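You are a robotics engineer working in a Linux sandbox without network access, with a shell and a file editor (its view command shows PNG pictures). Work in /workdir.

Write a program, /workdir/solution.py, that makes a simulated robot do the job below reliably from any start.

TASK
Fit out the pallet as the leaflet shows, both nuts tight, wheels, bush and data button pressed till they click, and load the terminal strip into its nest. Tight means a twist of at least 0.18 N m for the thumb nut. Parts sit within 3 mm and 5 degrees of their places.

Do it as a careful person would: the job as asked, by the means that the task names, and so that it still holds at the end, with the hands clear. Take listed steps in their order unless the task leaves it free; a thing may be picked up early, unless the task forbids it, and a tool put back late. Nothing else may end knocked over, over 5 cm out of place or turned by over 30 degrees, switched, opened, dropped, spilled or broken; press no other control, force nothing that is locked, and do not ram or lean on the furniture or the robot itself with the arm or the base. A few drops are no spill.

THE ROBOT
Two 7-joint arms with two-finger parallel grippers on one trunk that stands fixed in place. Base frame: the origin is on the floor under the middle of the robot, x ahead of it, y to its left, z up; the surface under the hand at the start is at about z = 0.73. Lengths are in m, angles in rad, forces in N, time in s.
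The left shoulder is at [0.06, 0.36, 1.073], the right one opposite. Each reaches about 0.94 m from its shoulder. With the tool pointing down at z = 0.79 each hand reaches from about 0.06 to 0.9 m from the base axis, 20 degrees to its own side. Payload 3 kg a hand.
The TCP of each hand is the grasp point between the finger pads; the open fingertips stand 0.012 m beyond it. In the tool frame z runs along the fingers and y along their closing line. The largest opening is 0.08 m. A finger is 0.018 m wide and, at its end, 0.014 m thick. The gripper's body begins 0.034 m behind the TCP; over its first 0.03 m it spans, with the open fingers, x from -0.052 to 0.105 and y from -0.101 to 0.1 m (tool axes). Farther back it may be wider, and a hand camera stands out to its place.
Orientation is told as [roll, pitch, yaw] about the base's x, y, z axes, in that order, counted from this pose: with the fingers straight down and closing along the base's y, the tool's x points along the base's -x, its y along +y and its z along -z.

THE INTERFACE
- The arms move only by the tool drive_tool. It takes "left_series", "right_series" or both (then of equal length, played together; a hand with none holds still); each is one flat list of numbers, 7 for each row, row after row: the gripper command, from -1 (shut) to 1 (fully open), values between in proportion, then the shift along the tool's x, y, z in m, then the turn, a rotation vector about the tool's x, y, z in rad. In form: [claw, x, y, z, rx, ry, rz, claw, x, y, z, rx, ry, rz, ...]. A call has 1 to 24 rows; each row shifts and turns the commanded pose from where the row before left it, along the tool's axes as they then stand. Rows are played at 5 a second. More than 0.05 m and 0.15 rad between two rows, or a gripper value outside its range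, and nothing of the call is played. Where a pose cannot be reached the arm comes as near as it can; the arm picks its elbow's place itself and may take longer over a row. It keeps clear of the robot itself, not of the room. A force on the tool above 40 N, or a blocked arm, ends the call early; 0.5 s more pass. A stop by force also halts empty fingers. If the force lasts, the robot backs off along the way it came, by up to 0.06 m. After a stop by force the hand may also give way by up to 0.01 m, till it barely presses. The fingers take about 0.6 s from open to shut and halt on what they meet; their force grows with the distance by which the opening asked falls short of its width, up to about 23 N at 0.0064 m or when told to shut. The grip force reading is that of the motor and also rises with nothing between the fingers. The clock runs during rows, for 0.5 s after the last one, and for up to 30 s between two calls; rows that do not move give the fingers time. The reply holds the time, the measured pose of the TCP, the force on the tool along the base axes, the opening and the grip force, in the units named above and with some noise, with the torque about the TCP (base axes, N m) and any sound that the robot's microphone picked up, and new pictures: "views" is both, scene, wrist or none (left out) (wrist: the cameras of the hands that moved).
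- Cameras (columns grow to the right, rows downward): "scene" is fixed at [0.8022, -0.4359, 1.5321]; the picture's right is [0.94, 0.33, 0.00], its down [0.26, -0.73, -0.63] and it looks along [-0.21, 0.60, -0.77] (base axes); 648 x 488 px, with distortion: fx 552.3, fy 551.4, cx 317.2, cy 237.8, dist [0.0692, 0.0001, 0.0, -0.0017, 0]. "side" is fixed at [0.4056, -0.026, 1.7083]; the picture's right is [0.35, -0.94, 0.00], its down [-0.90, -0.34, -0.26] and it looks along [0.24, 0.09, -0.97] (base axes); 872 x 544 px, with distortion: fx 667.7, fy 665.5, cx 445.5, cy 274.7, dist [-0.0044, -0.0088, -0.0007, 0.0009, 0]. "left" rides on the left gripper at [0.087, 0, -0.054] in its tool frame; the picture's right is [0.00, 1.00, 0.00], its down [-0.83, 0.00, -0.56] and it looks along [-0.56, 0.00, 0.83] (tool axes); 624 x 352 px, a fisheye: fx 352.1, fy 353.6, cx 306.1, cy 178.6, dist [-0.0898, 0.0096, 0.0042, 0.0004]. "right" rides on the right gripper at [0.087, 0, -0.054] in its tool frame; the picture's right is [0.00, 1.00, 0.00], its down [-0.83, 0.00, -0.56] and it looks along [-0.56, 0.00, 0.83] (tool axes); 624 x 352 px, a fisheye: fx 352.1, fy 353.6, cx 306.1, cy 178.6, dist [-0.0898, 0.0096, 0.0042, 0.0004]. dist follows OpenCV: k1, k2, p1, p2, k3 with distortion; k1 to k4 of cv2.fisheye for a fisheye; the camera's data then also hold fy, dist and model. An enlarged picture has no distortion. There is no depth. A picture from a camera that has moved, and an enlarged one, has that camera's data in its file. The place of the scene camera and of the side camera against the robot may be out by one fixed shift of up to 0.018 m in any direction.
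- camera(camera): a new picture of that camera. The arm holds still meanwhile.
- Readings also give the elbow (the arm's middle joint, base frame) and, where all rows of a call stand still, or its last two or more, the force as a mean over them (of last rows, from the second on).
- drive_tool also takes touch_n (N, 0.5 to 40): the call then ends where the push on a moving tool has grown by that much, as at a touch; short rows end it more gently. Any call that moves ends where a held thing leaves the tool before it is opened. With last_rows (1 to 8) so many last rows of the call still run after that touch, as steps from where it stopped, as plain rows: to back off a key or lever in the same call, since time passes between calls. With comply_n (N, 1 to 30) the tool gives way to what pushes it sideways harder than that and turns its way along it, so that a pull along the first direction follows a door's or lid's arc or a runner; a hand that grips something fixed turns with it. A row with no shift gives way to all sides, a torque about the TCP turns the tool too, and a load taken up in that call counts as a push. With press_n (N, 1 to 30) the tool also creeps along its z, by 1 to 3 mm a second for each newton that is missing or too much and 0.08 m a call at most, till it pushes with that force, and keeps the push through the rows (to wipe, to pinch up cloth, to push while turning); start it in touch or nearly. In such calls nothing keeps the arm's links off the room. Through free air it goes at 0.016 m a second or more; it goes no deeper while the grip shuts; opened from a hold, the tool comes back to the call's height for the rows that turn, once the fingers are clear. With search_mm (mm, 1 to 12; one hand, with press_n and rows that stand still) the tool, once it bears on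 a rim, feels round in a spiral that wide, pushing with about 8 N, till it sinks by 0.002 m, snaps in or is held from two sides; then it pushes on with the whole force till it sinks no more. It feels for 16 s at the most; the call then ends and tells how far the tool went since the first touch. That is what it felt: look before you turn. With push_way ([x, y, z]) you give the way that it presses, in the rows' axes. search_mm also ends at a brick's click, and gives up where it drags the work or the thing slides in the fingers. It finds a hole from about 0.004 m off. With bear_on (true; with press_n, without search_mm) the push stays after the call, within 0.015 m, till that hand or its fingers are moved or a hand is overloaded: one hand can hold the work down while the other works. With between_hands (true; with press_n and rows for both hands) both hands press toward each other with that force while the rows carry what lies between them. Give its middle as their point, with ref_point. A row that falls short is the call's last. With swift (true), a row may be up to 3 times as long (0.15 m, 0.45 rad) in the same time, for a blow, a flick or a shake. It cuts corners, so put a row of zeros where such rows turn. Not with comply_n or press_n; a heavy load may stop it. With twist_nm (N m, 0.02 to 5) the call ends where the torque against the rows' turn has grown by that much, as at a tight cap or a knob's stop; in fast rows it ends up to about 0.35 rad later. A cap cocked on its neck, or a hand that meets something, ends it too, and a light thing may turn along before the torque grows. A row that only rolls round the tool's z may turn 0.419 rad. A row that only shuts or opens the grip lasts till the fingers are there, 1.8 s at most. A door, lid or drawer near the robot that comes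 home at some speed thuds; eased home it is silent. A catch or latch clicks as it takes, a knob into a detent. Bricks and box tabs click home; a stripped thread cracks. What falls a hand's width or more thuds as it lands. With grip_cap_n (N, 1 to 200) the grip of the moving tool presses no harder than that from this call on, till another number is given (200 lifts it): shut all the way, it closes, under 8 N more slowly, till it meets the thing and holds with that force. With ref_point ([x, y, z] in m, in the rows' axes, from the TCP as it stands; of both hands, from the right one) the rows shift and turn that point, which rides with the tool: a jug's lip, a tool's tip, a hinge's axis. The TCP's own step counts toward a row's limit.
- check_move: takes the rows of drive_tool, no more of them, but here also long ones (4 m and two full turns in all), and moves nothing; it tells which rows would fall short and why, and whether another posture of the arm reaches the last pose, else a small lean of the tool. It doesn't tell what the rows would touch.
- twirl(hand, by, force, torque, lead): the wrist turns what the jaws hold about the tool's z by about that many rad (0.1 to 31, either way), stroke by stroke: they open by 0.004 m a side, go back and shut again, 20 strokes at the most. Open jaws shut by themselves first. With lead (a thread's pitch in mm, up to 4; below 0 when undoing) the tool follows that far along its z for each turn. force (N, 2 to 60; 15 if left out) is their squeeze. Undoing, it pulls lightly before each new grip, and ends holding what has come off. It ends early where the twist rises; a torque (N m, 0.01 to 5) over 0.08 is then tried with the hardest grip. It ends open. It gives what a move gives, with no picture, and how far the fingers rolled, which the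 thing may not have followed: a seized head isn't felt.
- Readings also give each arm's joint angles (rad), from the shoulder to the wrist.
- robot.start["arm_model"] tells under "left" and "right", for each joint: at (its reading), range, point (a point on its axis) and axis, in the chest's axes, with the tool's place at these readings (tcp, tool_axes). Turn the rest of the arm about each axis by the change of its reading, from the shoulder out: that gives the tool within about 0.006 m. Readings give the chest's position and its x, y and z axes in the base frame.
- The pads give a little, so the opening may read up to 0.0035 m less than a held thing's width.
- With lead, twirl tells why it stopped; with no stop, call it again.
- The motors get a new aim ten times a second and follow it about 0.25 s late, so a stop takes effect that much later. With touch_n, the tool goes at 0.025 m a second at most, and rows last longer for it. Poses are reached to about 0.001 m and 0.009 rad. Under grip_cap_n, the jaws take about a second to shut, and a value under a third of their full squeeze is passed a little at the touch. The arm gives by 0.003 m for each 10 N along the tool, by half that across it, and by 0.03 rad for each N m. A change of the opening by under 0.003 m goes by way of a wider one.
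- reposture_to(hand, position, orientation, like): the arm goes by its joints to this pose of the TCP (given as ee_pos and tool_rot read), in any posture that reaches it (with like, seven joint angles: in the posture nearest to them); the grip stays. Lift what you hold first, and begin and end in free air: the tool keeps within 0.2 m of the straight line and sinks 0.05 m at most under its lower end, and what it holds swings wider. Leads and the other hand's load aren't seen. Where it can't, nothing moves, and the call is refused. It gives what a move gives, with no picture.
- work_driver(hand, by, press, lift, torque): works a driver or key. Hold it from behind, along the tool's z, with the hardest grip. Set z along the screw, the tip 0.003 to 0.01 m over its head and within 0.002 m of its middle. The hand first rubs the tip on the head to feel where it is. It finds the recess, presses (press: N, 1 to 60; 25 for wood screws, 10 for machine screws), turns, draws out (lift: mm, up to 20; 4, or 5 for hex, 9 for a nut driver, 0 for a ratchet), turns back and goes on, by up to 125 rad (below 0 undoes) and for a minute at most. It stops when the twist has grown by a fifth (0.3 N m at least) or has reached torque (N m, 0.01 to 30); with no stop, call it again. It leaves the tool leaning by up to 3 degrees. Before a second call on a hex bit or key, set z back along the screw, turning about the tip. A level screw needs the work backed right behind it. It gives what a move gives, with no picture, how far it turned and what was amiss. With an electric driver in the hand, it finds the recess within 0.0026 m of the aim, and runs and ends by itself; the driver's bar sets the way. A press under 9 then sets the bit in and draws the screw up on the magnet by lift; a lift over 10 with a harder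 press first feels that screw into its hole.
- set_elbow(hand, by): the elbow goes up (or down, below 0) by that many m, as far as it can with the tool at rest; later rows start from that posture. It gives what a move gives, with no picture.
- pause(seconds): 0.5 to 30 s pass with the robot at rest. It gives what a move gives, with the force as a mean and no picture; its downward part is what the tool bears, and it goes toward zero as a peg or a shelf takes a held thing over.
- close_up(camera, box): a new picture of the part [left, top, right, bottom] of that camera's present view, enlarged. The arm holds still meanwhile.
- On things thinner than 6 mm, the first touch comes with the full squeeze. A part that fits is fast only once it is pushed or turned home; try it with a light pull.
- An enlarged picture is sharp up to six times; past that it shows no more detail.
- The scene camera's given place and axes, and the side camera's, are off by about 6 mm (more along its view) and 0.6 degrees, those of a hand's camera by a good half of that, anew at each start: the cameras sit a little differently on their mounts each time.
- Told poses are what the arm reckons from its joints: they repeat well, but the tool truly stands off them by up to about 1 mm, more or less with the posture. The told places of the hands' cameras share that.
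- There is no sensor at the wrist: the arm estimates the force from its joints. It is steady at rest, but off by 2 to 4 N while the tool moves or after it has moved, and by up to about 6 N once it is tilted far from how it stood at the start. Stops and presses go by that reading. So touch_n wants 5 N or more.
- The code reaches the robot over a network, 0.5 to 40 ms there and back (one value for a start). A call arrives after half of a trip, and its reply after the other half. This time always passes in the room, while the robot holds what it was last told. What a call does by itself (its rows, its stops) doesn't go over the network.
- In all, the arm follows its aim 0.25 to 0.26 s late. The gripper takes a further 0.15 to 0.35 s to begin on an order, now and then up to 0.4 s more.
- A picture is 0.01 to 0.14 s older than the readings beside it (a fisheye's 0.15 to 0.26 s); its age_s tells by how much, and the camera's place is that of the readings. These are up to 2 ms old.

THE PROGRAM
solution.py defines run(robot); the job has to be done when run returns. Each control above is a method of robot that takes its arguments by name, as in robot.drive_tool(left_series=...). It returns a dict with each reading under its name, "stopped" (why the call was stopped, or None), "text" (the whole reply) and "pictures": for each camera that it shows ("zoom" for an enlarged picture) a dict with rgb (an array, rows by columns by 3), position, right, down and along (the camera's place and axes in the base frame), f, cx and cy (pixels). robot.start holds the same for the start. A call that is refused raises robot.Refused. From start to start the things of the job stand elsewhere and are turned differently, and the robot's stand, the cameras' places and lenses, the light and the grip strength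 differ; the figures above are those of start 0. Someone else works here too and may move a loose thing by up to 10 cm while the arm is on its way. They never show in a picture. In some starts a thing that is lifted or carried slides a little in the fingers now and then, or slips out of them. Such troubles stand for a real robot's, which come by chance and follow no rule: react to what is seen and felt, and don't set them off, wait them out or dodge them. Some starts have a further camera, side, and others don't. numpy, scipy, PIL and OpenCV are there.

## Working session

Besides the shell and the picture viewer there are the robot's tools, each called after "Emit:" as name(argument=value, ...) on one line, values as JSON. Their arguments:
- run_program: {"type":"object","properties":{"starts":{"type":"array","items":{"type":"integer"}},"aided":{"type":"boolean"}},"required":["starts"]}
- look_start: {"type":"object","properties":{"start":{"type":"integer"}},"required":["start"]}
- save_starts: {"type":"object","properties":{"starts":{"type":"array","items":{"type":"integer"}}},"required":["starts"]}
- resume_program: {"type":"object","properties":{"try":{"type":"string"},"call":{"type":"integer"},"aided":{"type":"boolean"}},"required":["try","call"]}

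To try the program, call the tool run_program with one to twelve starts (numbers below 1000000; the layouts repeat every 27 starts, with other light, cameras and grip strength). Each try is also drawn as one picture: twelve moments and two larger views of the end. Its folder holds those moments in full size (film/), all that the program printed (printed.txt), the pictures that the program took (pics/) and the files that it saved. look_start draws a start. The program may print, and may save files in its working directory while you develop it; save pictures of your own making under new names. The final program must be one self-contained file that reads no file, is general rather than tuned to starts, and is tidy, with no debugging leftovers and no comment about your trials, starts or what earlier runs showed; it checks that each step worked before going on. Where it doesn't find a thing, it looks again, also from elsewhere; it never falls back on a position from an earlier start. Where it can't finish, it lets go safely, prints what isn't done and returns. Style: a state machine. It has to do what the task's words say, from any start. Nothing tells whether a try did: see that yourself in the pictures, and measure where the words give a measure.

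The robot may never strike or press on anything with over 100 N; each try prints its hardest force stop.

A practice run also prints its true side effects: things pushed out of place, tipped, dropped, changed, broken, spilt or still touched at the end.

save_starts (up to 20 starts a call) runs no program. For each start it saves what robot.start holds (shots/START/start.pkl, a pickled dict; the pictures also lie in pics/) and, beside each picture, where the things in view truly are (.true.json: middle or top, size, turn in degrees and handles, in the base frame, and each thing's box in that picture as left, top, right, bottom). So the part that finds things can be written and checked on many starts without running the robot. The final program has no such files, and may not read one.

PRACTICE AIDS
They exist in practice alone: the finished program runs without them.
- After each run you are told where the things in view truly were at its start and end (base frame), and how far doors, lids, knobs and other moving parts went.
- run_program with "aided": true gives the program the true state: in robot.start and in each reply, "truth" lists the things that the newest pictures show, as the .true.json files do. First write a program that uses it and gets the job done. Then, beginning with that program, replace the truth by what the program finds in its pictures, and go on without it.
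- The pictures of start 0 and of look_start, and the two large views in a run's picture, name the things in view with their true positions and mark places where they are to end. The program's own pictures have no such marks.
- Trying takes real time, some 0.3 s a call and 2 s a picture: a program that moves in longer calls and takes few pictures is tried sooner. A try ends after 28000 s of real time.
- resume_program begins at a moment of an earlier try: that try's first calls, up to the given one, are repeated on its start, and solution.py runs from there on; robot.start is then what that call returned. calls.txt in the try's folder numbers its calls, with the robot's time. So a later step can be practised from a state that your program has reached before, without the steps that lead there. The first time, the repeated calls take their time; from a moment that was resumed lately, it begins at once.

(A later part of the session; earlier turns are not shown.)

View /workdir/v/a.png

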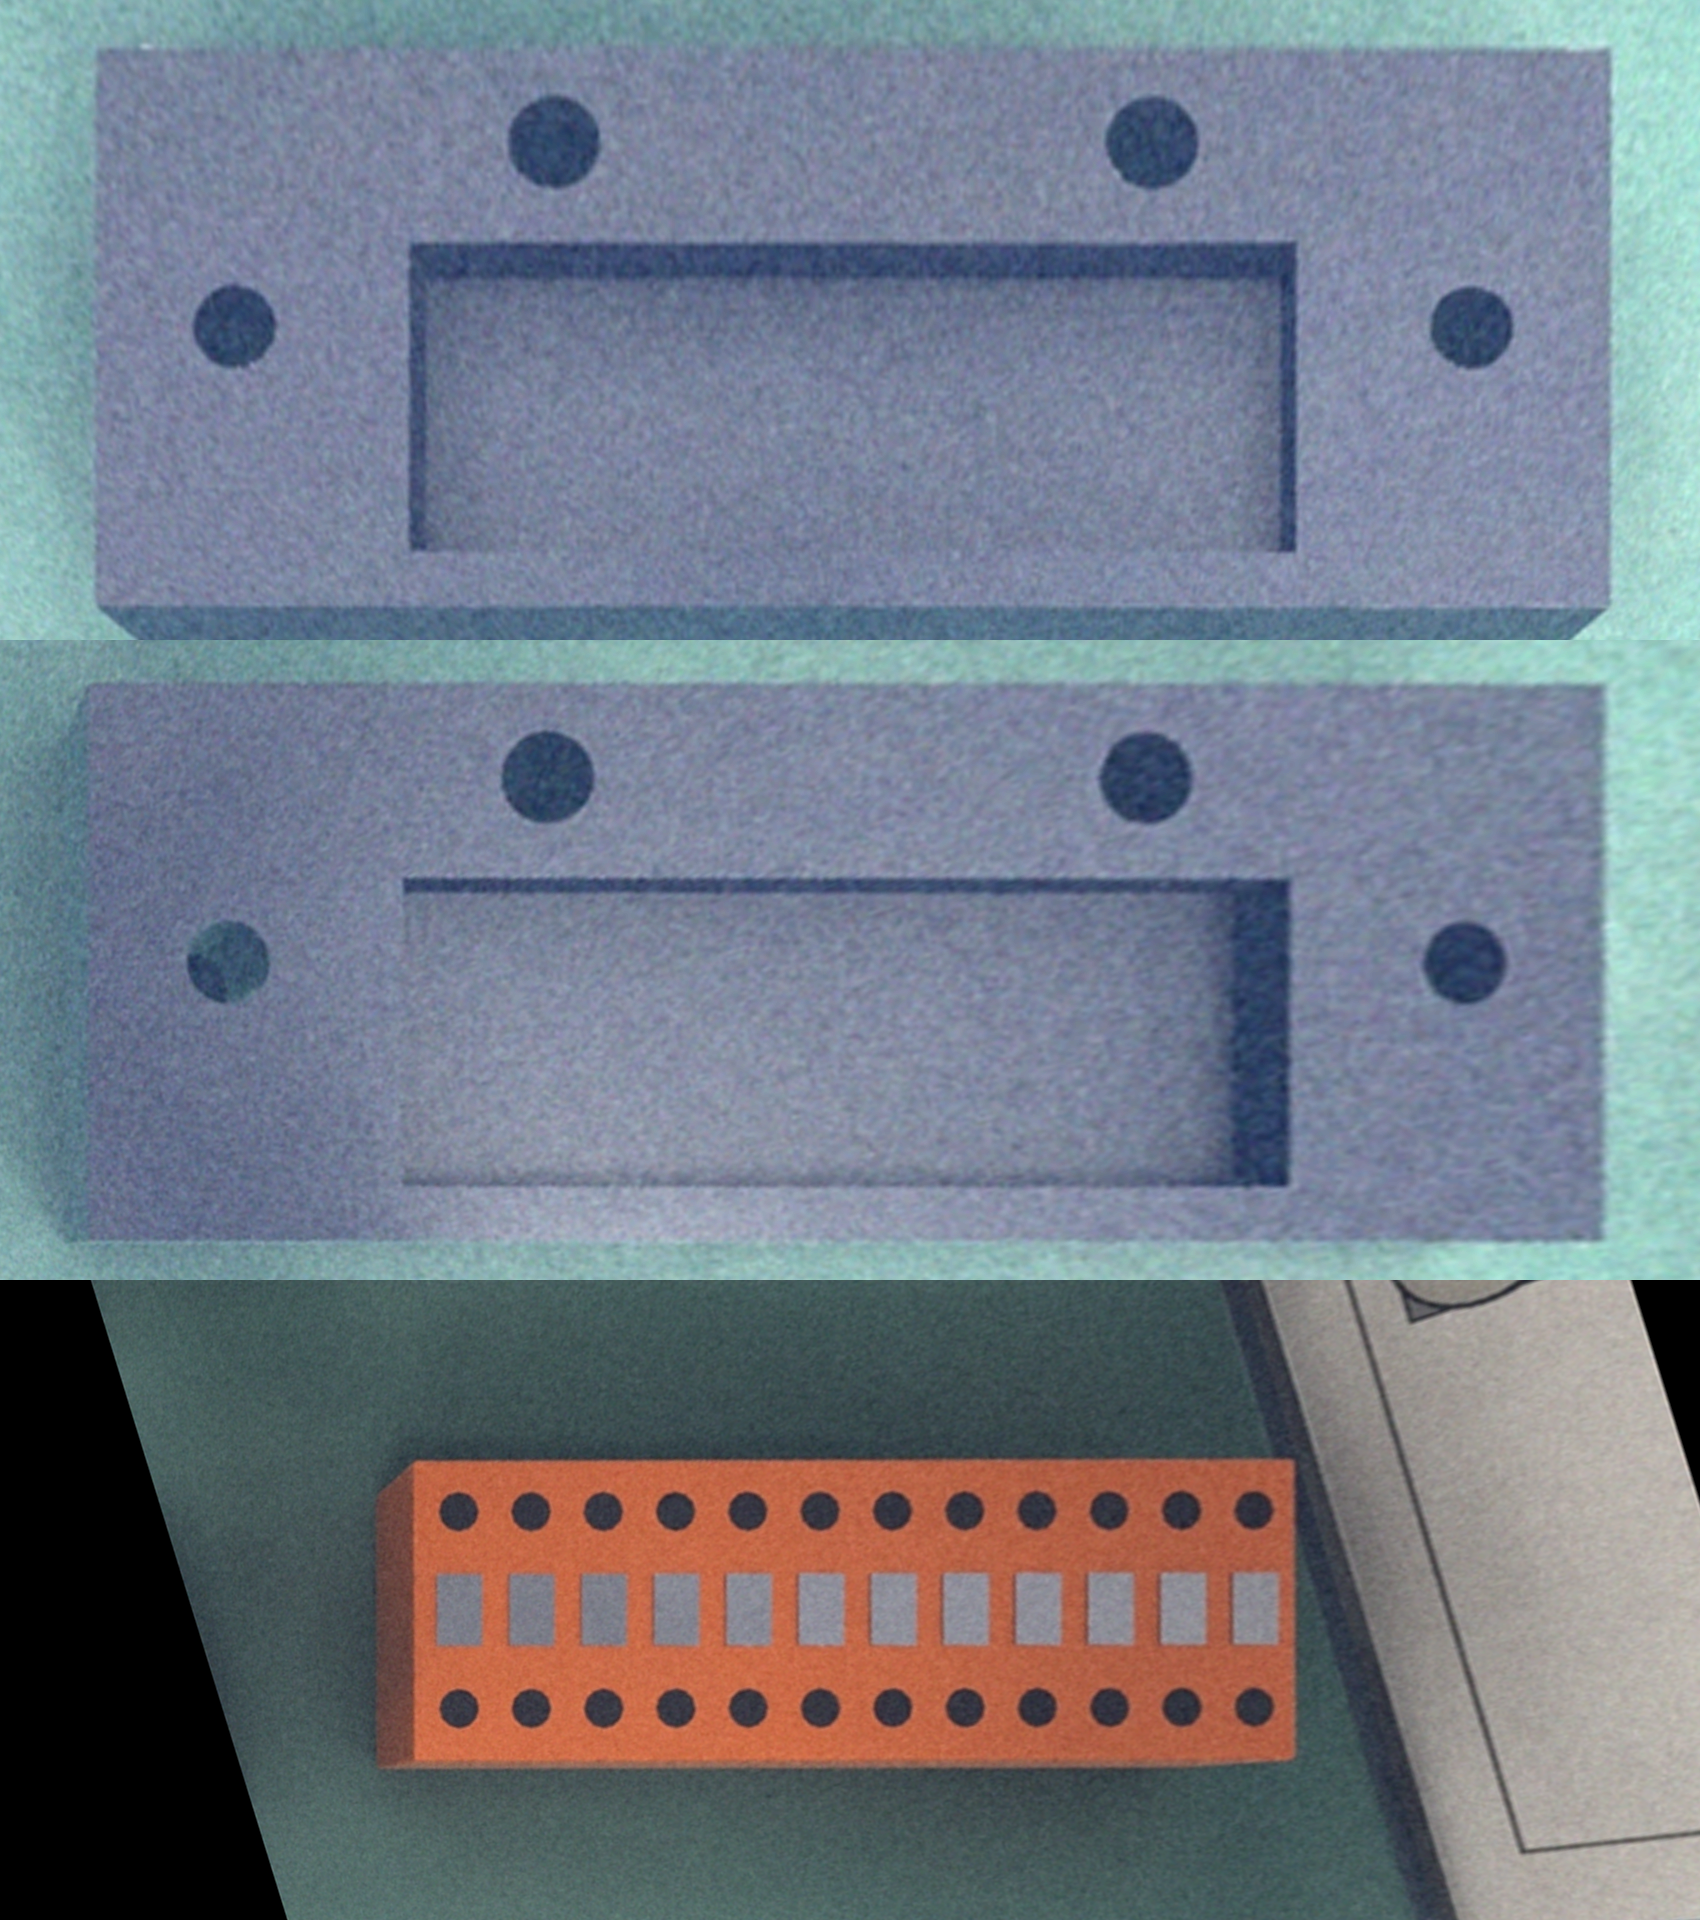

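```bash
cd /workdir; ls; wc -l src/*.py *.py; cat src/a_geometry.py src/b_shapes.py
```

```text
__pycache__
ba.py
built.py
dev.py
lib0.py
mos.py
pics
runs
shots
solution.py
src
start0
t1.py
t2.py
t3.py
t4.py
t5.py
t6.py
tab.py
v
   95 src/a_geometry.py
  180 src/b_shapes.py
  175 src/c_vision.py
   45 ba.py
  450 built.py
   21 dev.py
   54 lib0.py
   13 mos.py
   25 solution.py
   14 t1.py
   31 t2.py
   31 t3.py
   23 t4.py
   11 t5.py
   21 t6.py
   20 tab.py
 1209 total
import itertools
import math

import cv2
import numpy as np
from scipy.ndimage import gaussian_filter1d
from scipy.spatial.transform import Rotation

MM = 0.001
DEG = math.pi / 180
UP = np.array([0.0, 0.0, 1.0])
HANDS = ("left", "right")


# ---------------------------------------------------------------- rigid poses

def turn(vector):
    """Rotation matrix of a rotation vector."""
    return cv2.Rodrigues(np.asarray(vector, float))[0]


def turn_vector(rotation):
    return Rotation.from_matrix(rotation).as_rotvec()


def about_x(angle):
    return turn([angle, 0, 0])


def about_y(angle):
    return turn([0, angle, 0])


def about_z(angle):
    return turn([0, 0, angle])


def pose(position=(0, 0, 0), rotation=None):
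    matrix = np.eye(4)
    matrix[:3, 3] = position
    if rotation is not None:
        matrix[:3, :3] = rotation
    return matrix


def inverse(p):
    return pose(-p[:3, :3].T @ p[:3, 3], p[:3, :3].T)


def apply(p, points):
    return np.asarray(points) @ p[:3, :3].T + p[:3, 3]


def shifted(p, vector):
    return pose(p[:3, 3] + vector, p[:3, :3])


def raised(p, height):
    return shifted(p, height * UP)


def unit(vector):
    return vector / (np.linalg.norm(vector, axis=-1, keepdims=True) + 1e-12)


def wrap(angle):
    return (angle + math.pi) % (2 * math.pi) - math.pi


def yaw_of(p):
    return math.atan2(p[1, 0], p[0, 0])


def angle_between(a, b):
    return math.acos(np.clip(unit(a) @ unit(b), -1, 1))


def swing(a, b):
    """Smallest rotation that takes direction a to direction b."""
    axis = np.cross(a, b)
    if np.linalg.norm(axis) < 1e-9:
        axis = np.cross(a, [1, 0, 0] if abs(a[0]) < 0.9 else [0, 1, 0])
    return turn(unit(axis) * angle_between(a, b))


def distance(p, q):
    return float(np.linalg.norm(p[:3, 3] - q[:3, 3]))


TOOL_DOWN = np.diag([-1.0, 1.0, -1.0])


def tool_rotation(yaw, lean=0.0):
    """Fingers down, turned by yaw; a positive lean tips the hand toward its camera's side."""
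    return about_z(yaw) @ about_y(-lean) @ TOOL_DOWN


# ---------------------------------------------------------------- models of the parts

class Shape:
    """A part as the edges that a camera sees and the solids that hide things. Built in mm."""

    def __init__(self, spacing):
        self.spacing = spacing
        self.edges = np.zeros((0, 4, 3))  # point, tangent and the normals of the two faces
        self.walls = []                   # upright cylinders whose outline is an edge
        self.solids = []                  # (is round, middle, half size)

    def _add_edges(self, points, *directions):
        columns = [points * MM] + [np.broadcast_to(d, points.shape) for d in directions]
        self.edges = np.concatenate([self.edges, np.stack(columns, 1)])
        return self

    def ring(self, radius, z, at=(0, 0), faces=(90, 0)):
        """A level circle; its faces' normals rise by these angles from straight outward."""
        count = max(10, round(2 * math.pi * radius / min(self.spacing, 1.5)))
        angles = np.arange(count) * 2 * math.pi / count
        out = np.c_[np.cos(angles), np.sin(angles), np.zeros(count)]
        normals = [out * math.cos(a * DEG) + UP * math.sin(a * DEG) for a in faces]
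        return self._add_edges(out * radius + [*at, z], np.cross(UP, out), *normals)

    def line(self, start, end, normal_a, normal_b):
        start, end = np.array(start, float), np.array(end, float)
        count = max(3, round(np.linalg.norm(end - start) / self.spacing))
        points = start + np.outer((np.arange(count) + 0.5) / count, end - start)
        return self._add_edges(points, unit(end - start), normal_a, normal_b)

    def recess(self, middle, half, z):
        """The rim of a rectangular hole in a level face."""
        (x, y), (dx, dy) = middle, half
        for side in (-1, 1):
            self.line((x + side * dx, y - dy, z), (x + side * dx, y + dy, z), UP, UP)
            self.line((x - dx, y + side * dy, z), (x + dx, y + side * dy, z), UP, UP)
        return self

    def solid(self, is_round, middle, half):
        self.solids.append((is_round, np.array(middle) * MM, np.array(half) * MM))
        return self

    def cylinder(self, radius, bottom, top, at=(0, 0)):
        self.walls.append((np.array(at) * MM, radius * MM, bottom * MM, top * MM))
        return self.solid(True, (*at, (bottom + top) / 2), (radius, radius, (top - bottom) / 2))

    def block(self, half_x, half_y, bottom, top, foot=True):
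        middle = np.array([0, 0, (bottom + top) / 2])
        half = np.array([half_x, half_y, (top - bottom) / 2])
        axes = np.eye(3)
        for along, (a, b) in enumerate(((1, 2), (0, 2), (0, 1))):
            for sa, sb in itertools.product((-1, 1), repeat=2):
                if foot or (b == 2 and sb > 0):
                    centre = middle + half * (sa * axes[a] + sb * axes[b])
                    reach = half * axes[along]
                    self.line(centre - reach, centre + reach, sa * axes[a], sb * axes[b])
        return self.solid(False, middle, half)

    def seen_edges(self, eye):
        """Points and tangents of the edges that show from eye, all in the part's frame."""
        sight = eye - self.edges[:, 0]
        facing = np.maximum((sight * self.edges[:, 2]).sum(1), (sight * self.edges[:, 3]).sum(1))
        points, tangents = [self.edges[facing > 0, 0]], [self.edges[facing > 0, 1]]
        for at, radius, bottom, top in self.walls:
            offset = eye[:2] - at
            if np.linalg.norm(offset) > 2 * radius:
                bearing = math.atan2(offset[1], offset[0])
                spread = math.acos(radius / np.linalg.norm(offset))
                count = max(3, round((top - bottom) / (min(self.spacing, 1.5) * MM)))
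                heights = bottom + (np.arange(count) + 0.5) / count * (top - bottom)
                for angle in (bearing - spread, bearing + spread):
                    foot = at + radius * np.array([math.cos(angle), math.sin(angle)])
                    points.append(np.c_[np.tile(foot, (count, 1)), heights])
                    tangents.append(np.tile(UP, (count, 1)))
        points, tangents = np.vstack(points), np.vstack(tangents)
        shown = ~self.hides(points, eye, -0.15 * MM)
        return points[shown], tangents[shown]

    def hides(self, points, eye, margin):
        """Which sight lines from the points to eye cross a solid grown by margin."""
        ray = eye - points
        ray[np.abs(ray) < 1e-9] = 1e-9
        hidden = np.zeros(len(points), bool)
        for is_round, middle, half in self.solids:
            start, size = points - middle, half + margin
            low, high = (-size - start) / ray, (size - start) / ray
            enter = np.maximum(np.minimum(low, high).max(1), 0)
            leave = np.minimum(np.maximum(low, high).min(1), 1)
            if is_round:
                a = (ray[:, :2] ** 2).sum(1)
                b = (ray[:, :2] * start[:, :2]).sum(1)
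                root = np.sqrt(np.maximum(b * b - a * ((start[:, :2] ** 2).sum(1) - size[0] ** 2), 0))
                enter, leave = np.maximum(enter, (-b - root) / a), np.minimum(leave, (root - b) / a)
            hidden |= leave > enter
        return hidden

    def hulls(self):
        """The corner points of each solid."""
        angles = np.arange(24) * 15 * DEG
        circle = np.array([(math.cos(a), math.sin(a), z) for z in (-1, 1) for a in angles])
        cube = np.array(list(itertools.product((-1, 1), repeat=3)))
        return [middle + half * (circle if is_round else cube) for is_round, middle, half in self.solids]


# Places on the pallet in mm: x away from the robot, y to its left, z from the plate's top.
PLATE_HALF = (66, 81)
PLATE_THICKNESS = 17
DOWEL_HOLES = ((18.5, 30), (18.5, -30))
STUDS = ((0, 62), (0, -62))
POSTS = ((54, 69), (54, -69), (-54, 69), (-54, -69))
BUSH_HOLE = (-49.1, -26)
BUTTON_HOLE = (49, 0)
FLAG_SLOT = (-50, 24)
POCKET = (-7, 0)


def pallet_shape():
    shape = Shape(3).block(*PLATE_HALF, -PLATE_THICKNESS, 0, foot=False)
    shape.recess(FLAG_SLOT, (2.43, 13.5), 0).ring(6.5, 0, BUSH_HOLE).ring(5.25, 0, BUTTON_HOLE)
    for at in DOWEL_HOLES:
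        shape.ring(4.27, 0, at)
    for at in POSTS:
        shape.cylinder(4, 1.5, 14, at).ring(2.8, 15.2, at).solid(True, (*at, 14.5), (3, 3, 0.6))
    for at in STUDS:
        shape.solid(True, (*at, 15), (3, 3, 15))
    return shape


def nest_shape():
    shape = Shape(2.5).block(28, 76, -8, 8).recess(POCKET, (15.5, 44.5), 8)
    for at in DOWEL_HOLES:
        shape.ring(4.6, 8, at, (90, 90)).ring(4.6, -8, at, (-90, -90))
    for at in STUDS:
        shape.ring(4.15, 8, at, (90, 90)).ring(4.15, -8, at, (-90, -90))
    return shape


def strip_shape():
    shape = Shape(2).block(15, 44, -8, 8)
    for side, index in itertools.product((-1, 1), range(12)):
        shape.ring(1.9, 8.05, (side * 9.85, (index - 5.5) * 7.22), (90, 90))
    return shape


def dowel_shape():
    shape = Shape(1).cylinder(4, -16.6, 16.6)
    for end in (-1, 1):
        shape.ring(2.8, 18 * end, faces=(90 * end, 45 * end)).solid(True, (0, 0, 17.3 * end), (2.8, 2.8, 0.7))
    return shape


def wheel_shape():
    shape = Shape(1).cylinder(13, -5, 5)
    for end in (-1, 1):
        shape.ring(12.85, 5.85 * end, faces=(90 * end, 0)).ring(4.25, 5 * end, faces=(135 * end, 135 * end))
    return shape


def nut_shape():
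    shape = Shape(1).cylinder(12.7, -5, 5).cylinder(7, -10, -5)
    shape.ring(12.5, 5).ring(12.5, -5, faces=(-90, 0)).ring(3.4, 5, faces=(90, 90))
    return shape.ring(7, -10, faces=(-90, 0)).ring(3.4, -10, faces=(-90, -90))


def bush_shape():
    shape = Shape(1).cylinder(9, -6, 5).cylinder(6, -14.3, -6)
    shape.ring(8.85, 5.85).ring(9, -6, faces=(-90, 0)).ring(4, 5, faces=(135, 135))
    return shape.ring(5.8, -14.6, faces=(-90, 0))


def button_shape():
    shape = Shape(1).cylinder(12, -5.5, 4).cylinder(5, -13.8, -5.5)
    shape.ring(10.5, 5.5, faces=(90, 45)).ring(12, 4, faces=(45, 0)).ring(12, -5.5, faces=(-90, 0))
    return shape.ring(4.8, -14.1, faces=(-90, 0)).solid(True, (0, 0, 4.7), (10.5, 10.5, 0.8))


def flag_shape():
    return Shape(1).block(1.9, 12.9, -16.8, 16.8)
```

```bash
cd /workdir; cat src/c_vision.py dev.py lib0.py t6.py
```

```text
# ---------------------------------------------------------------- pictures and model fitting

class View:
    """A picture with its camera, and the things known to stand in front of others in it."""

    def __init__(self, picture, correction=None):
        self.rgb = picture["rgb"]
        axes = np.column_stack([picture[key] for key in ("right", "down", "along")])
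        self.told = pose(picture["position"], Rotation.from_matrix(axes).as_matrix())
        self.pose = self.told if correction is None else self.told @ correction
        self.focal = np.array([picture["f"], picture.get("fy", picture["f"])])
        self.centre = np.array([picture["cx"], picture["cy"]])
        self.size = np.array(self.rgb.shape[1::-1])
        self.lens = picture["dist"] if picture.get("model") == "fisheye" else None
        self.log = np.log(cv2.GaussianBlur(self.rgb.astype(np.float32), (0, 0), 0.7) + 12)
        self.screens = []

    @property
    def eye(self):
        return self.pose[:3, 3]

    def project(self, points):
        return pixels_of(apply(inverse(self.pose), np.atleast_2d(points)), self.focal, self.centre, self.lens)

    def ray(self, pixel):
        flat = (np.asarray(pixel) - self.centre) / self.focal
        if self.lens is not None:
            flat = cv2.fisheye.undistortPoints(flat.reshape(1, 1, 2), np.eye(3), np.array(self.lens))[0, 0]
        return unit(self.pose[:3, :3] @ np.append(flat, 1))

    def on_level(self, pixel, height):
        ray = self.ray(pixel)
        return self.eye + ray * (height - self.eye[2]) / ray[2]

    def pixel_size(self, point):
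        return np.linalg.norm(point - self.eye) / self.focal[0]

    def shows(self, points):
        """Which points are inside the picture and not behind a known thing."""
        pixels = self.project(points)
        shown = (pixels > 3).all(1) & (pixels < self.size - 4).all(1)
        for shape, where in self.screens:
            back = inverse(where)
            shown &= ~shape.hides(apply(back, points), apply(back, self.eye), 0.4 * MM)
        return shown

    def edge_samples(self, shape, where):
        """The part's edges in view: their points in space, their pixels and their normals there."""
        points, tangents = shape.seen_edges(apply(inverse(where), self.eye))
        points, tangents = apply(where, points), tangents @ where[:3, :3].T
        shown = self.shows(points)
        points, tangents = points[shown], tangents[shown]
        pixels = self.project(points)
        along = unit(self.project(points + 0.1 * MM * tangents) - pixels)
        return points, pixels, np.c_[-along[:, 1], along[:, 0]]

    def slopes_across(self, pixels, normals, reach, blur):
        """Colour change per pixel along each normal, at the returned offsets."""
        step = max(0.5, blur / 2)
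        count = math.ceil((reach + 2 * blur + 1) / step)
        offsets = np.arange(-count, count + 1) * step
        line = pixels[:, None] + normals[:, None] * offsets[:, None]
        along = np.c_[normals[:, 1], -normals[:, 0]][:, None]
        profile = sum(cv2.remap(self.log, (line + side * along).astype(np.float32), None, cv2.INTER_LINEAR,
                                borderMode=cv2.BORDER_REPLICATE) for side in (-3, -1.5, 0, 1.5, 3)) / 5
        slope = gaussian_filter1d(profile, blur / step, axis=1, order=1) / step
        return offsets, np.linalg.norm(slope, axis=2)

    def nearest_edges(self, pixels, normals, reach):
        """For each pixel the offset of the best edge within reach, and that edge's clearness."""
        blur = max(0.8, reach / 8)
        offsets, slope = self.slopes_across(pixels, normals, reach, blur)
        inner = slope[:, 1:-1]
        peak = (inner >= slope[:, 2:]) & (inner >= slope[:, :-2]) & (np.abs(offsets[1:-1]) <= reach)
        best = np.argmax(peak * inner * np.exp(-(offsets[1:-1] / reach) ** 2), 1)
        rows = np.arange(len(pixels))
        before, top, after = (slope[rows, best + k] for k in range(3))
        fine = np.clip((before - after) / np.minimum(2 * (before - 2 * top + after), -1e-9), -0.5, 0.5)
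        contrast = top * math.hypot(blur, 1.1)
        clearness = peak[rows, best] * np.clip((contrast - 0.025) / 0.045, 0, 1)
        return offsets[best + 1] + fine * (offsets[1] - offsets[0]), clearness


def pixels_of(local, focal, centre, lens):
    """Pixels of points given in a camera's frame; lens holds a fisheye's coefficients."""
    if lens is None:
        return local[:, :2] / np.maximum(local[:, 2:], 1e-3) * focal + centre
    radius = np.linalg.norm(local[:, :2], axis=1) + 1e-12
    angle = np.arctan2(radius, local[:, 2])
    bent = angle * (1 + sum(k * angle ** (2 * i + 2) for i, k in enumerate(lens)))
    return local[:, :2] * (bent / radius)[:, None] * focal + centre


def edge_equations(view, shape, where, reach):
    """Linearised edge errors in m: their points, their gradients in space, their values, weights."""
    points, pixels, normals = view.edge_samples(shape, where)
    if len(points) == 0:
        return points, points, np.zeros(0), np.zeros(0)
    size = view.pixel_size(where[:3, 3])
    offsets, clearness = view.nearest_edges(pixels, normals, max(reach / size, 2))
    gradient = np.stack([((view.project(points + 1e-5 * axis) - pixels) * normals).sum(1) / 1e-5
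                         for axis in np.eye(3)], 1)
    return points, gradient * size, offsets * size, clearness


def robust_solve(rows, errors, weights, scale, prior_rows, prior_errors):
    """Least squares that discounts errors beyond scale; the prior's rows are in standard deviations."""
    step = np.zeros(rows.shape[1])
    for widen in (3, 2, 1, 1):
        weight = weights / (1 + ((errors - rows @ step) / (scale * widen)) ** 2) / (3 * scale) ** 2
        normal = (rows.T * weight) @ rows + prior_rows.T @ prior_rows
        step = np.linalg.solve(normal, (rows.T * weight) @ errors + prior_rows.T @ prior_errors)
    return step


def nudged(where, step):
    return pose(where[:3, 3] + step[:3], turn(step[3:]) @ where[:3, :3])


def difference(a, b):
    """Shift and turn, along the base axes, from pose b to pose a."""
    return np.r_[a[:3, 3] - b[:3, 3], turn_vector(a[:3, :3] @ b[:3, :3].T)]


def fit(shape, start, views, slack, reaches=(2, 1.2, 0.7, 0.4), axes=None, prior=None):
    """Refines a pose by the part's edges. slack is how far (mm, degrees) it may differ from the prior
    along and about the axes. Returns the pose and the share of its edges that were found."""
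    prior = start if prior is None else prior
    axes = np.eye(3) if axes is None else axes
    prior_rows = np.kron(np.eye(2), axes.T) / (np.array(slack) * np.repeat([MM, DEG], 3))[:, None]
    where = start
    for reach in np.array(reaches) * MM:
        points, gradient, errors, weights = (
            np.concatenate(part) for part in zip(*(edge_equations(v, shape, where, reach) for v in views)))
        if weights.sum() < 8:
            return where, 0.0
        rows = np.c_[gradient, np.cross(points - where[:3, 3], gradient)]
        pull = prior_rows @ difference(prior, where)
        where = nudged(where, robust_solve(rows, errors, weights, reach / 4, prior_rows, pull))
    return where, agreement(shape, where, views)


def agreement(shape, where, views):
    """The share of the part's edges that the pictures show where they should be."""
    found, total = 0.0, 0
    for view in views:
        tolerance = max(0.3 * MM, 0.9 * view.pixel_size(where[:3, 3]))
        _, _, errors, clearness = edge_equations(view, shape, where, 1.5 * tolerance)
        found += (clearness * (np.abs(errors) < tolerance)).sum()
        total += len(errors)
    return found / max(total, 20)


def calibrate(views, shape, start):
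    """How a hand's camera truly sits, from pictures of one still part: (correction, part's pose)."""
    correction, where = np.eye(4), start
    spread = np.r_[[5 * MM] * 3, [0.6 * DEG] * 3, [30 * MM] * 3, [0.1 * DEG] * 2, 10 * DEG]
    for reach in np.array([5, 3, 2, 1.2, 0.8, 0.6, 0.6]) * MM:
        blocks = []
        for view in views:
            view.pose = view.told @ correction
            points, gradient, errors, weights = edge_equations(view, shape, where, reach)
            local, slope = apply(inverse(view.pose), points), gradient @ view.pose[:3, :3]
            blocks.append(np.c_[-slope, -np.cross(local, slope), gradient,
                                np.cross(points - where[:3, 3], gradient), errors, weights])
        table = np.vstack(blocks)
        pull = np.r_[difference(np.eye(4), correction), difference(start, where)] / spread
        step = robust_solve(table[:, :12], table[:, 12], table[:, 13], reach / 3, np.diag(1 / spread), pull)
        correction = correction @ pose(step[:3], turn(step[3:6]))
        where = nudged(where, step[6:])
    for view in views:
        view.pose = view.told @ correction
    return correction, where
"""development helpers: loads the src parts into one namespace"""
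import glob,os
def load(upto='z'):
    src=''.join(open(f).read() for f in sorted(glob.glob('/workdir/src/*.py')) if os.path.basename(f)[0]<=upto)
    open('/workdir/built.py','w').write(src)
    return src
def overlay(view,items,scale=1,gain=1.4):
    import cv2,numpy as np
    im=cv2.convertScaleAbs(cv2.resize(view.rgb,None,fx=scale,fy=scale,interpolation=cv2.INTER_CUBIC),alpha=gain)
    cols=[(255,0,255),(0,255,255),(255,255,0),(0,255,0)]
    for k,(shape,where) in enumerate(items):
        _,px,_=view.edge_samples(shape,where)
        for u in (px+.5)*scale-.5: cv2.circle(im,tuple(np.round(u*16).astype(int).tolist()),12,cols[k%4],-1,cv2.LINE_AA,4)
    return im
def sheet(ims,name,cols=3):
    import cv2,numpy as np
    H=max(i.shape[0] for i in ims); W=max(i.shape[1] for i in ims)
    ims=[np.pad(i,((0,H-i.shape[0]),(0,W-i.shape[1]),(0,0))) for i in ims]
    while len(ims)%cols: ims.append(ims[0]*0)
    cv2.imwrite(name,np.vstack([np.hstack(ims[i:i+cols]) for i in range(0,len(ims),cols)])[:,:,::-1])
if __name__=='__main__': load()
import numpy as np, cv2, pickle
from scipy.spatial.transform import Rotation as Rot
R0=np.diag([-1.,1,-1])
def rpy2R(rpy): return Rot.from_euler('xyz',rpy).as_matrix()@R0
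class Bot:
    def __init__(s,robot):
        s.r=robot; s.last=robot.start; s.cmd={}; s.grip={}
        for h in ('left','right'):
            s.sync(h); s.grip[h]=s.last[h+'_opening']/0.04-1
    def pose(s,h): return np.array(s.last[h+'_ee_pos']),rpy2R(s.last[h+'_tool_rot'])
    def sync(s,h): s.cmd[h]=s.pose(h)
    def rows(s,h,p,R,step=0.045,g=None):
        p0,Ra=s.pose(h); p=np.array(p,float)
        rv=Rot.from_matrix(Ra.T@R).as_rotvec()
        n=int(max(1,np.ceil(np.linalg.norm(p-p0)/step),np.ceil(np.linalg.norm(rv)/0.14)))
        if g is not None: s.grip[h]=g
        out=[]
        for i in range(n):
            Ri=Ra@Rot.from_rotvec(rv*i/n).as_matrix()
            out.append([float(np.clip(s.grip[h],-1,1)),*(Ri.T@(p-p0)/n),*(rv/n)])
        return out
    def go(s,h,p,rpy=(0,0,0),step=0.045,g=None,still=0,**kw):
        R=rpy2R(rpy) if np.ndim(rpy)==1 else rpy
        rows=s.rows(h,p,R,step,g); rows+=[[rows[-1][0],0,0,0,0,0,0]]*still
        for i in range(0,len(rows),24):
            s.last=s.r.drive_tool(**{h+'_series':[float(x) for r in rows[i:i+24] for x in r]},**kw)
            if s.last['stopped']: print('stopped',s.last['stopped']); break
        return s.last

CAM_P=np.array([0.087,0,-0.054])
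def fish_project(pic,P):
    d=np.atleast_2d(P)-pic['position']
    x,y,z=d@pic['right'],d@pic['down'],d@pic['along']
    r=np.hypot(x,y); th=np.arctan2(r,z); k=pic['dist']
    td=th*(1+k[0]*th**2+k[1]*th**4+k[2]*th**6+k[3]*th**8)
    s=td/np.maximum(r,1e-9)
    return np.c_[pic['cx']+pic['f']*x*s,pic['cy']+pic['fy']*y*s]
def wrist_cam(b,h):
    p0=b.r.start['pictures'][h]; t0=np.array(b.r.start[h+'_ee_pos']); Ra=rpy2R(b.r.start[h+'_tool_rot'])
    t,R=b.pose(h); M=R@Ra.T
    c=dict(p0); c['position']=t+M@(p0['position']-t0)
    for k in ('right','down','along'): c[k]=M@p0[k]
    return c
def zoom(b,h,P,rad):
    c=wrist_cam(b,h); P=np.array(P,float)
    uv=fish_project(c,P)[0]; s=rad/np.linalg.norm(P-c['position'])*c['f']
    box=[max(0,uv[0]-s),max(0,uv[1]-s),min(624,uv[0]+s),min(352,uv[1]+s)]
    r=b.r.close_up(camera=h,box=[int(round(x)) for x in box]); z=r['pictures']['zoom']
    return z

ALONG=np.array([-0.563,0,0.8264])
def look_pose(P,dist,yaw,pitch,roll=0):
    R=Rot.from_euler('z',yaw).as_matrix()@Rot.from_euler('y',pitch).as_matrix()@Rot.from_euler('x',roll).as_matrix()@R0
    return np.array(P)-R@(ALONG*dist+CAM_P),R
import dev; dev.load()
from built import *
import pickle,time
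np.set_printoptions(precision=2,suppress=True,linewidth=200)
D=pickle.load(open('runs/008_start0/cal.pkl','rb'))
C={}
for h in HANDS:
    for sel in (range(10),(0,1,3,4),(1,3,4,5),(1,3,4,6),(0,1,4)):
        V=[View(d['pic']) for d in D if d['h']==h and d['tag']=='pallet']; V=[V[i] for i in sel]
        t=time.time(); c,w=calibrate(V,pallet_shape(),pose([0.74,0.01,0.757])); C.setdefault(h,c)
        print(h,sel,V[0].told[:3,:3]@c[:3,3]*1e3 if 0 in sel else '',c[:3,3]*1e3,turn_vector(c[:3,:3])/DEG,w[:3,3]*1e3,turn_vector(w[:3,:3])/DEG,agreement(pallet_shape(),w,V),time.time()-t)
ims=[]
for tag,sh,dz,yaw in [('dowel',dowel_shape(),0,0),('nest',nest_shape(),0,0),('wheel',wheel_shape(),0,0),('bush',bush_shape(),0.005,0),('nut',nut_shape(),0.002,0),('flag',flag_shape(),0,0),('button',button_shape(),0.0045,0),('strip',strip_shape(),0,73)]:
    ds=[d for d in D if d['tag']==tag]; V=[View(d['pic'],C[d['h']]) for d in ds]
    s=pose(ds[0]['P']+[0,0,dz],about_z(yaw*DEG)); rnd=tag not in('nest','flag','strip')
    t=time.time(); w,sc=fit(sh,s,V,[5,5,5,10,10,0.1 if rnd else 5],(2,1.5,1.2,0.7,0.4,0.4))
    print(tag,w[:3,3]*1e3,turn_vector(w[:3,:3])/DEG,sc,time.time()-t)
    for v in V:
        w1,sc=fit(sh,w,[v],[20,20,20,20,20,0.1 if rnd else 5],(0.7,0.4,0.4,0.4)); print('    ',difference(w1,w)*[1e3,1e3,1e3,57,57,57],round(sc,2))
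    ims+=[dev.overlay(v,[(sh,w)]) for v in (V[0],V[2])]
dev.sheet(ims[:9],'v/a.png');dev.sheet(ims[9:],'v/b.png')
```

```bash
cd /workdir; sed -i "s/ds\[0\]\['P'\]+\[0,0,dz\]/np.array(ds[0]['P'])+[0,0,dz]/" t6.py; OMP_NUM_THREADS=1 python t6.py; cat solution.py tab.py
```

```text
left range(0, 10) [ 2.16 -1.19 -1.97] [-1.19  0.67  2.84] [-0.01 -0.29  0.28] [740.03   9.7  757.83] [-0.05 -0.03 -0.16] 0.8613878 0.28150129318237305
left (0, 1, 3, 4) [ 2.23 -1.35 -1.49] [-1.34  1.    2.49] [-0.02 -0.25  0.24] [740.04   9.6  758.34] [-0.11 -0.03 -0.12] 0.8671684 0.11232781410217285
left (1, 3, 4, 5)  [-1.33  1.29  2.36] [ 0.05 -0.26  0.3 ] [739.98   9.59 758.41] [-0.04 -0.05 -0.17] 0.85646725 0.11282563209533691
left (1, 3, 4, 6)  [-1.76  0.75  3.13] [ 0.04 -0.14  0.1 ] [740.04   9.65 757.74] [-0.02  0.04  0.07] 0.82677484 0.11082077026367188
left (0, 1, 4) [ 2.39 -0.88 -1.87] [-0.87  0.92  2.89] [ 0.04 -0.32  0.31] [740.21   9.74 757.89] [-0.04 -0.02 -0.21] 0.8664101 0.08396482467651367
right range(0, 10) [1.43 1.34 0.2 ] [1.34 1.3  0.64] [ 0.08 -0.03  0.26] [740.06   8.99 757.25] [-0.07 -0.12 -0.08] 0.84432155 0.2806704044342041
right (0, 1, 3, 4) [ 1.63  2.12 -0.37] [2.12 1.14 1.22] [ 0.13 -0.21  0.36] [740.19   9.11 756.52] [-0.13 -0.05 -0.25] 0.86663675 0.11093282699584961
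right (1, 3, 4, 5)  [2.65 0.73 0.97] [-0.02 -0.37  0.49] [740.2    9.04 756.75] [-0.07 -0.12 -0.43] 0.84858245 0.10793328285217285
right (1, 3, 4, 6)  [1.97 1.2  0.63] [ 0.02 -0.17  0.33] [740.2    9.11 757.26] [-0.04 -0.15 -0.2 ] 0.8641916 0.10742855072021484
right (0, 1, 4) [ 1.44  2.35 -0.21] [2.35 1.08 0.98] [ 0.07 -0.24  0.42] [740.09   9.17 756.75] [-0.06 -0.06 -0.31] 0.86834854 0.07970476150512695
dowel [630.01 144.84 758.41] [ 0.03  0.04 -0.  ] 0.7347015 0.020691633224487305
     [-0.26 -0.04 -1.07 -0.09  3.34  0.  ] 0.75
     [-0.05  0.15 -0.85  2.4   0.54 -0.  ] 0.74
     [ 0.59 -0.13 -0.29  0.57  1.   -0.  ] 0.61
nest [779.91 214.74 748.28] [ 0.12  0.12 -0.07] 0.8527103 0.037485599517822266
     [ 0.13  0.01 -0.45 -0.23 -0.22 -0.08] 0.88
     [ 0.23 -0.22 -0.72 -0.2  -1.02 -0.06] 0.84
     [ 0.24 -0.04 -0.05 -0.05  0.01 -0.05] 0.97
wheel [607.23 402.91 735.66] [-0.4  -0.76 -0.  ] 0.94990474 0.027207136154174805
     [-0.43  0.02  1.1   0.32 -0.06  0.  ] 1.0
     [-0.2   0.27  0.65 -0.5   0.44  0.  ] 1.0
     [-0.67  0.54  0.26 -0.01  0.07  0.  ] 0.98
bush [621.9  -51.26 755.3 ] [-0.34 -0.78 -0.  ] 0.9093719 0.027142047882080078
     [-0.39 -0.06  0.95  0.26 -0.16 -0.  ] 0.97
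     [-0.15  0.09  0.11 -0.82  0.53 -0.  ] 0.96
     [ 1.79 -0.46 -0.79 -0.11 -0.91 -0.  ] 0.9
nut [554.08  -7.97 739.94] [-0.2 -0.   0. ] 0.7339893 0.028259754180908203
     [ 0.3   0.06 -0.7   0.01  0.06 -0.  ] 0.82
     [ 0.27 -1.04 -1.41 -0.1  -0.1  -0.  ] 0.81
     [ 3.18 -1.02 -1.42 -0.22 -0.77 -0.  ] 0.85
flag [ 699.93 -130.97  755.61] [-0.08  0.19 -0.06] 0.75995237 0.02666616439819336
     [-0.52  0.17  1.08  0.08 -0.16  0.05] 0.91
     [-0.16 -0.37  0.79  0.5  -0.12 -0.07] 0.85
     [ 0.66 -0.    0.06  0.58 -2.67  1.32] 0.58
button [ 603.65 -205.17  755.04] [-0.05  0.36 -0.  ] 0.83206314 0.03461432456970215
     [-0.1  -0.01  0.2  -0.03  0.38  0.  ] 0.88
     [-0.09 -0.36  0.33 -0.59 -0.05  0.  ] 0.87
     [ 0.06  0.29  0.04  0.06 -0.4  -0.  ] 0.8
strip [ 770.09 -145.17  748.7 ] [ 0.04  0.   73.04] 0.90550697 0.04620957374572754
     [ 0.14 -0.02  0.05 -0.11  0.09 -0.  ] 0.95
     [-0.13  0.19 -0.42  0.04  0.04  0.06] 1.0
     [ 1.02  0.27 -0.47 -0.06 -0.08 -0.1 ] 0.89
import sys; sys.path.insert(0,'/workdir')
from lib0 import *
def run(robot):
    b=Bot(robot); out=[]
    T={t['name']:t for t in robot.start['truth']}
    f=T['sensor flag']['centre']; P=np.array([f[0]+0.04,f[1]+0.14,0.755])
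    def shot(h,P,rad,tag):
        r=b.last; z=zoom(b,h,P,rad)
        print(h,tag,r[h+'_ee_pos'],r[h+'_tool_rot'],r[h+'_joint angles'],z['position'],z['right'],z['along'])
        out.append(dict(h=h,pic=z,pos=r[h+'_ee_pos'],rot=r[h+'_tool_rot'],q=r[h+'_joint angles'],open=r[h+'_opening'],tag=tag,P=P))
    for h,o,sg in (('right','left',-1),('left','right',1)):
        b.go(o,[0.40,-0.45*sg,1.05])
        for dist,yaw,pitch,roll in [(0.2,0,0,0),(0.2,-1.2,0,0),(0.2,-0.4,0.12,0),(0.2,0.7,0,0),(0.24,-0.4,-0.3,0),(0.26,-1.57,0.2,0),(0.2,0,0,-0.3),(0.16,-0.3,0,0),(0.3,0,0.1,0),(0.2,0,0,0)]:
            p,R=look_pose(P,dist,yaw*sg,pitch,roll*sg)
            r=b.go(h,p,R,still=4)
            shot(h,P,0.095,'pallet')
        b.go(h,[0.6,0.2*sg,1.0],(0,0,0))
    h='left'
    for tag,P,rad in [('dowel',[0.63,0.145,0.758],0.03),('nest',[0.78,0.215,0.748],0.09),('wheel',[0.607,0.403,0.736],0.03),('bush',[0.622,-0.051,0.75],0.03),('nut',[0.554,-0.008,0.738],0.03),('flag',[0.7,-0.13,0.757],0.03),('button',[0.604,-0.204,0.75],0.03),('strip',[0.77,-0.144,0.748],0.06),('ring1',[0.7,-0.19,0.746],0.03),('ring2',[0.7,-0.255,0.746],0.03)]:
        if tag=='flag': b.go('left',[0.45,0.4,1.05]); h='right'
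        sg=1 if h=='left' else -1
        for dist,yaw,pitch in [(0.19,0,0.1),(0.19,-1.3,0),(0.2,-0.3,-0.55)]:
            p,R=look_pose(P,dist,yaw*sg,pitch)
            r=b.go(h,p,R,still=4); shot(h,P,rad,tag)
    pickle.dump(out,open('cal.pkl','wb'))
import json,glob,sys,pickle
import numpy as np
def truth(s):
    out={}
    for c in ['side','scene','left','right']:
        try: d=json.load(open(f'shots/{s}/pics/000_{c}.true.json'))
        except: continue
        for t in d['things']:
            out.setdefault((t['name'],tuple(t['centre'])),t)
    return list(out.values())
if __name__=='__main__':
  for s in list(range(31))+[54,81,1001,52344,777777]:
    T=truth(s)
    d=pickle.load(open(f'shots/{s}/start.pkl','rb'))
    print('---',s,d['chest position'],d['left_ee_pos'],d['right_ee_pos'],d['pictures']['left']['f'],d['pictures']['right']['f'])
    by={}
    for t in T: by.setdefault(t['name'],[]).append(t)
    for n,l in sorted(by.items()):
        if 'hose' in n: continue
        print('  ',n,' | '.join(f"{t['centre']} y{t['yaw']:.0f}"+(f" T{t['tilt']}" if t['tilt'] else '') for t in l))
```

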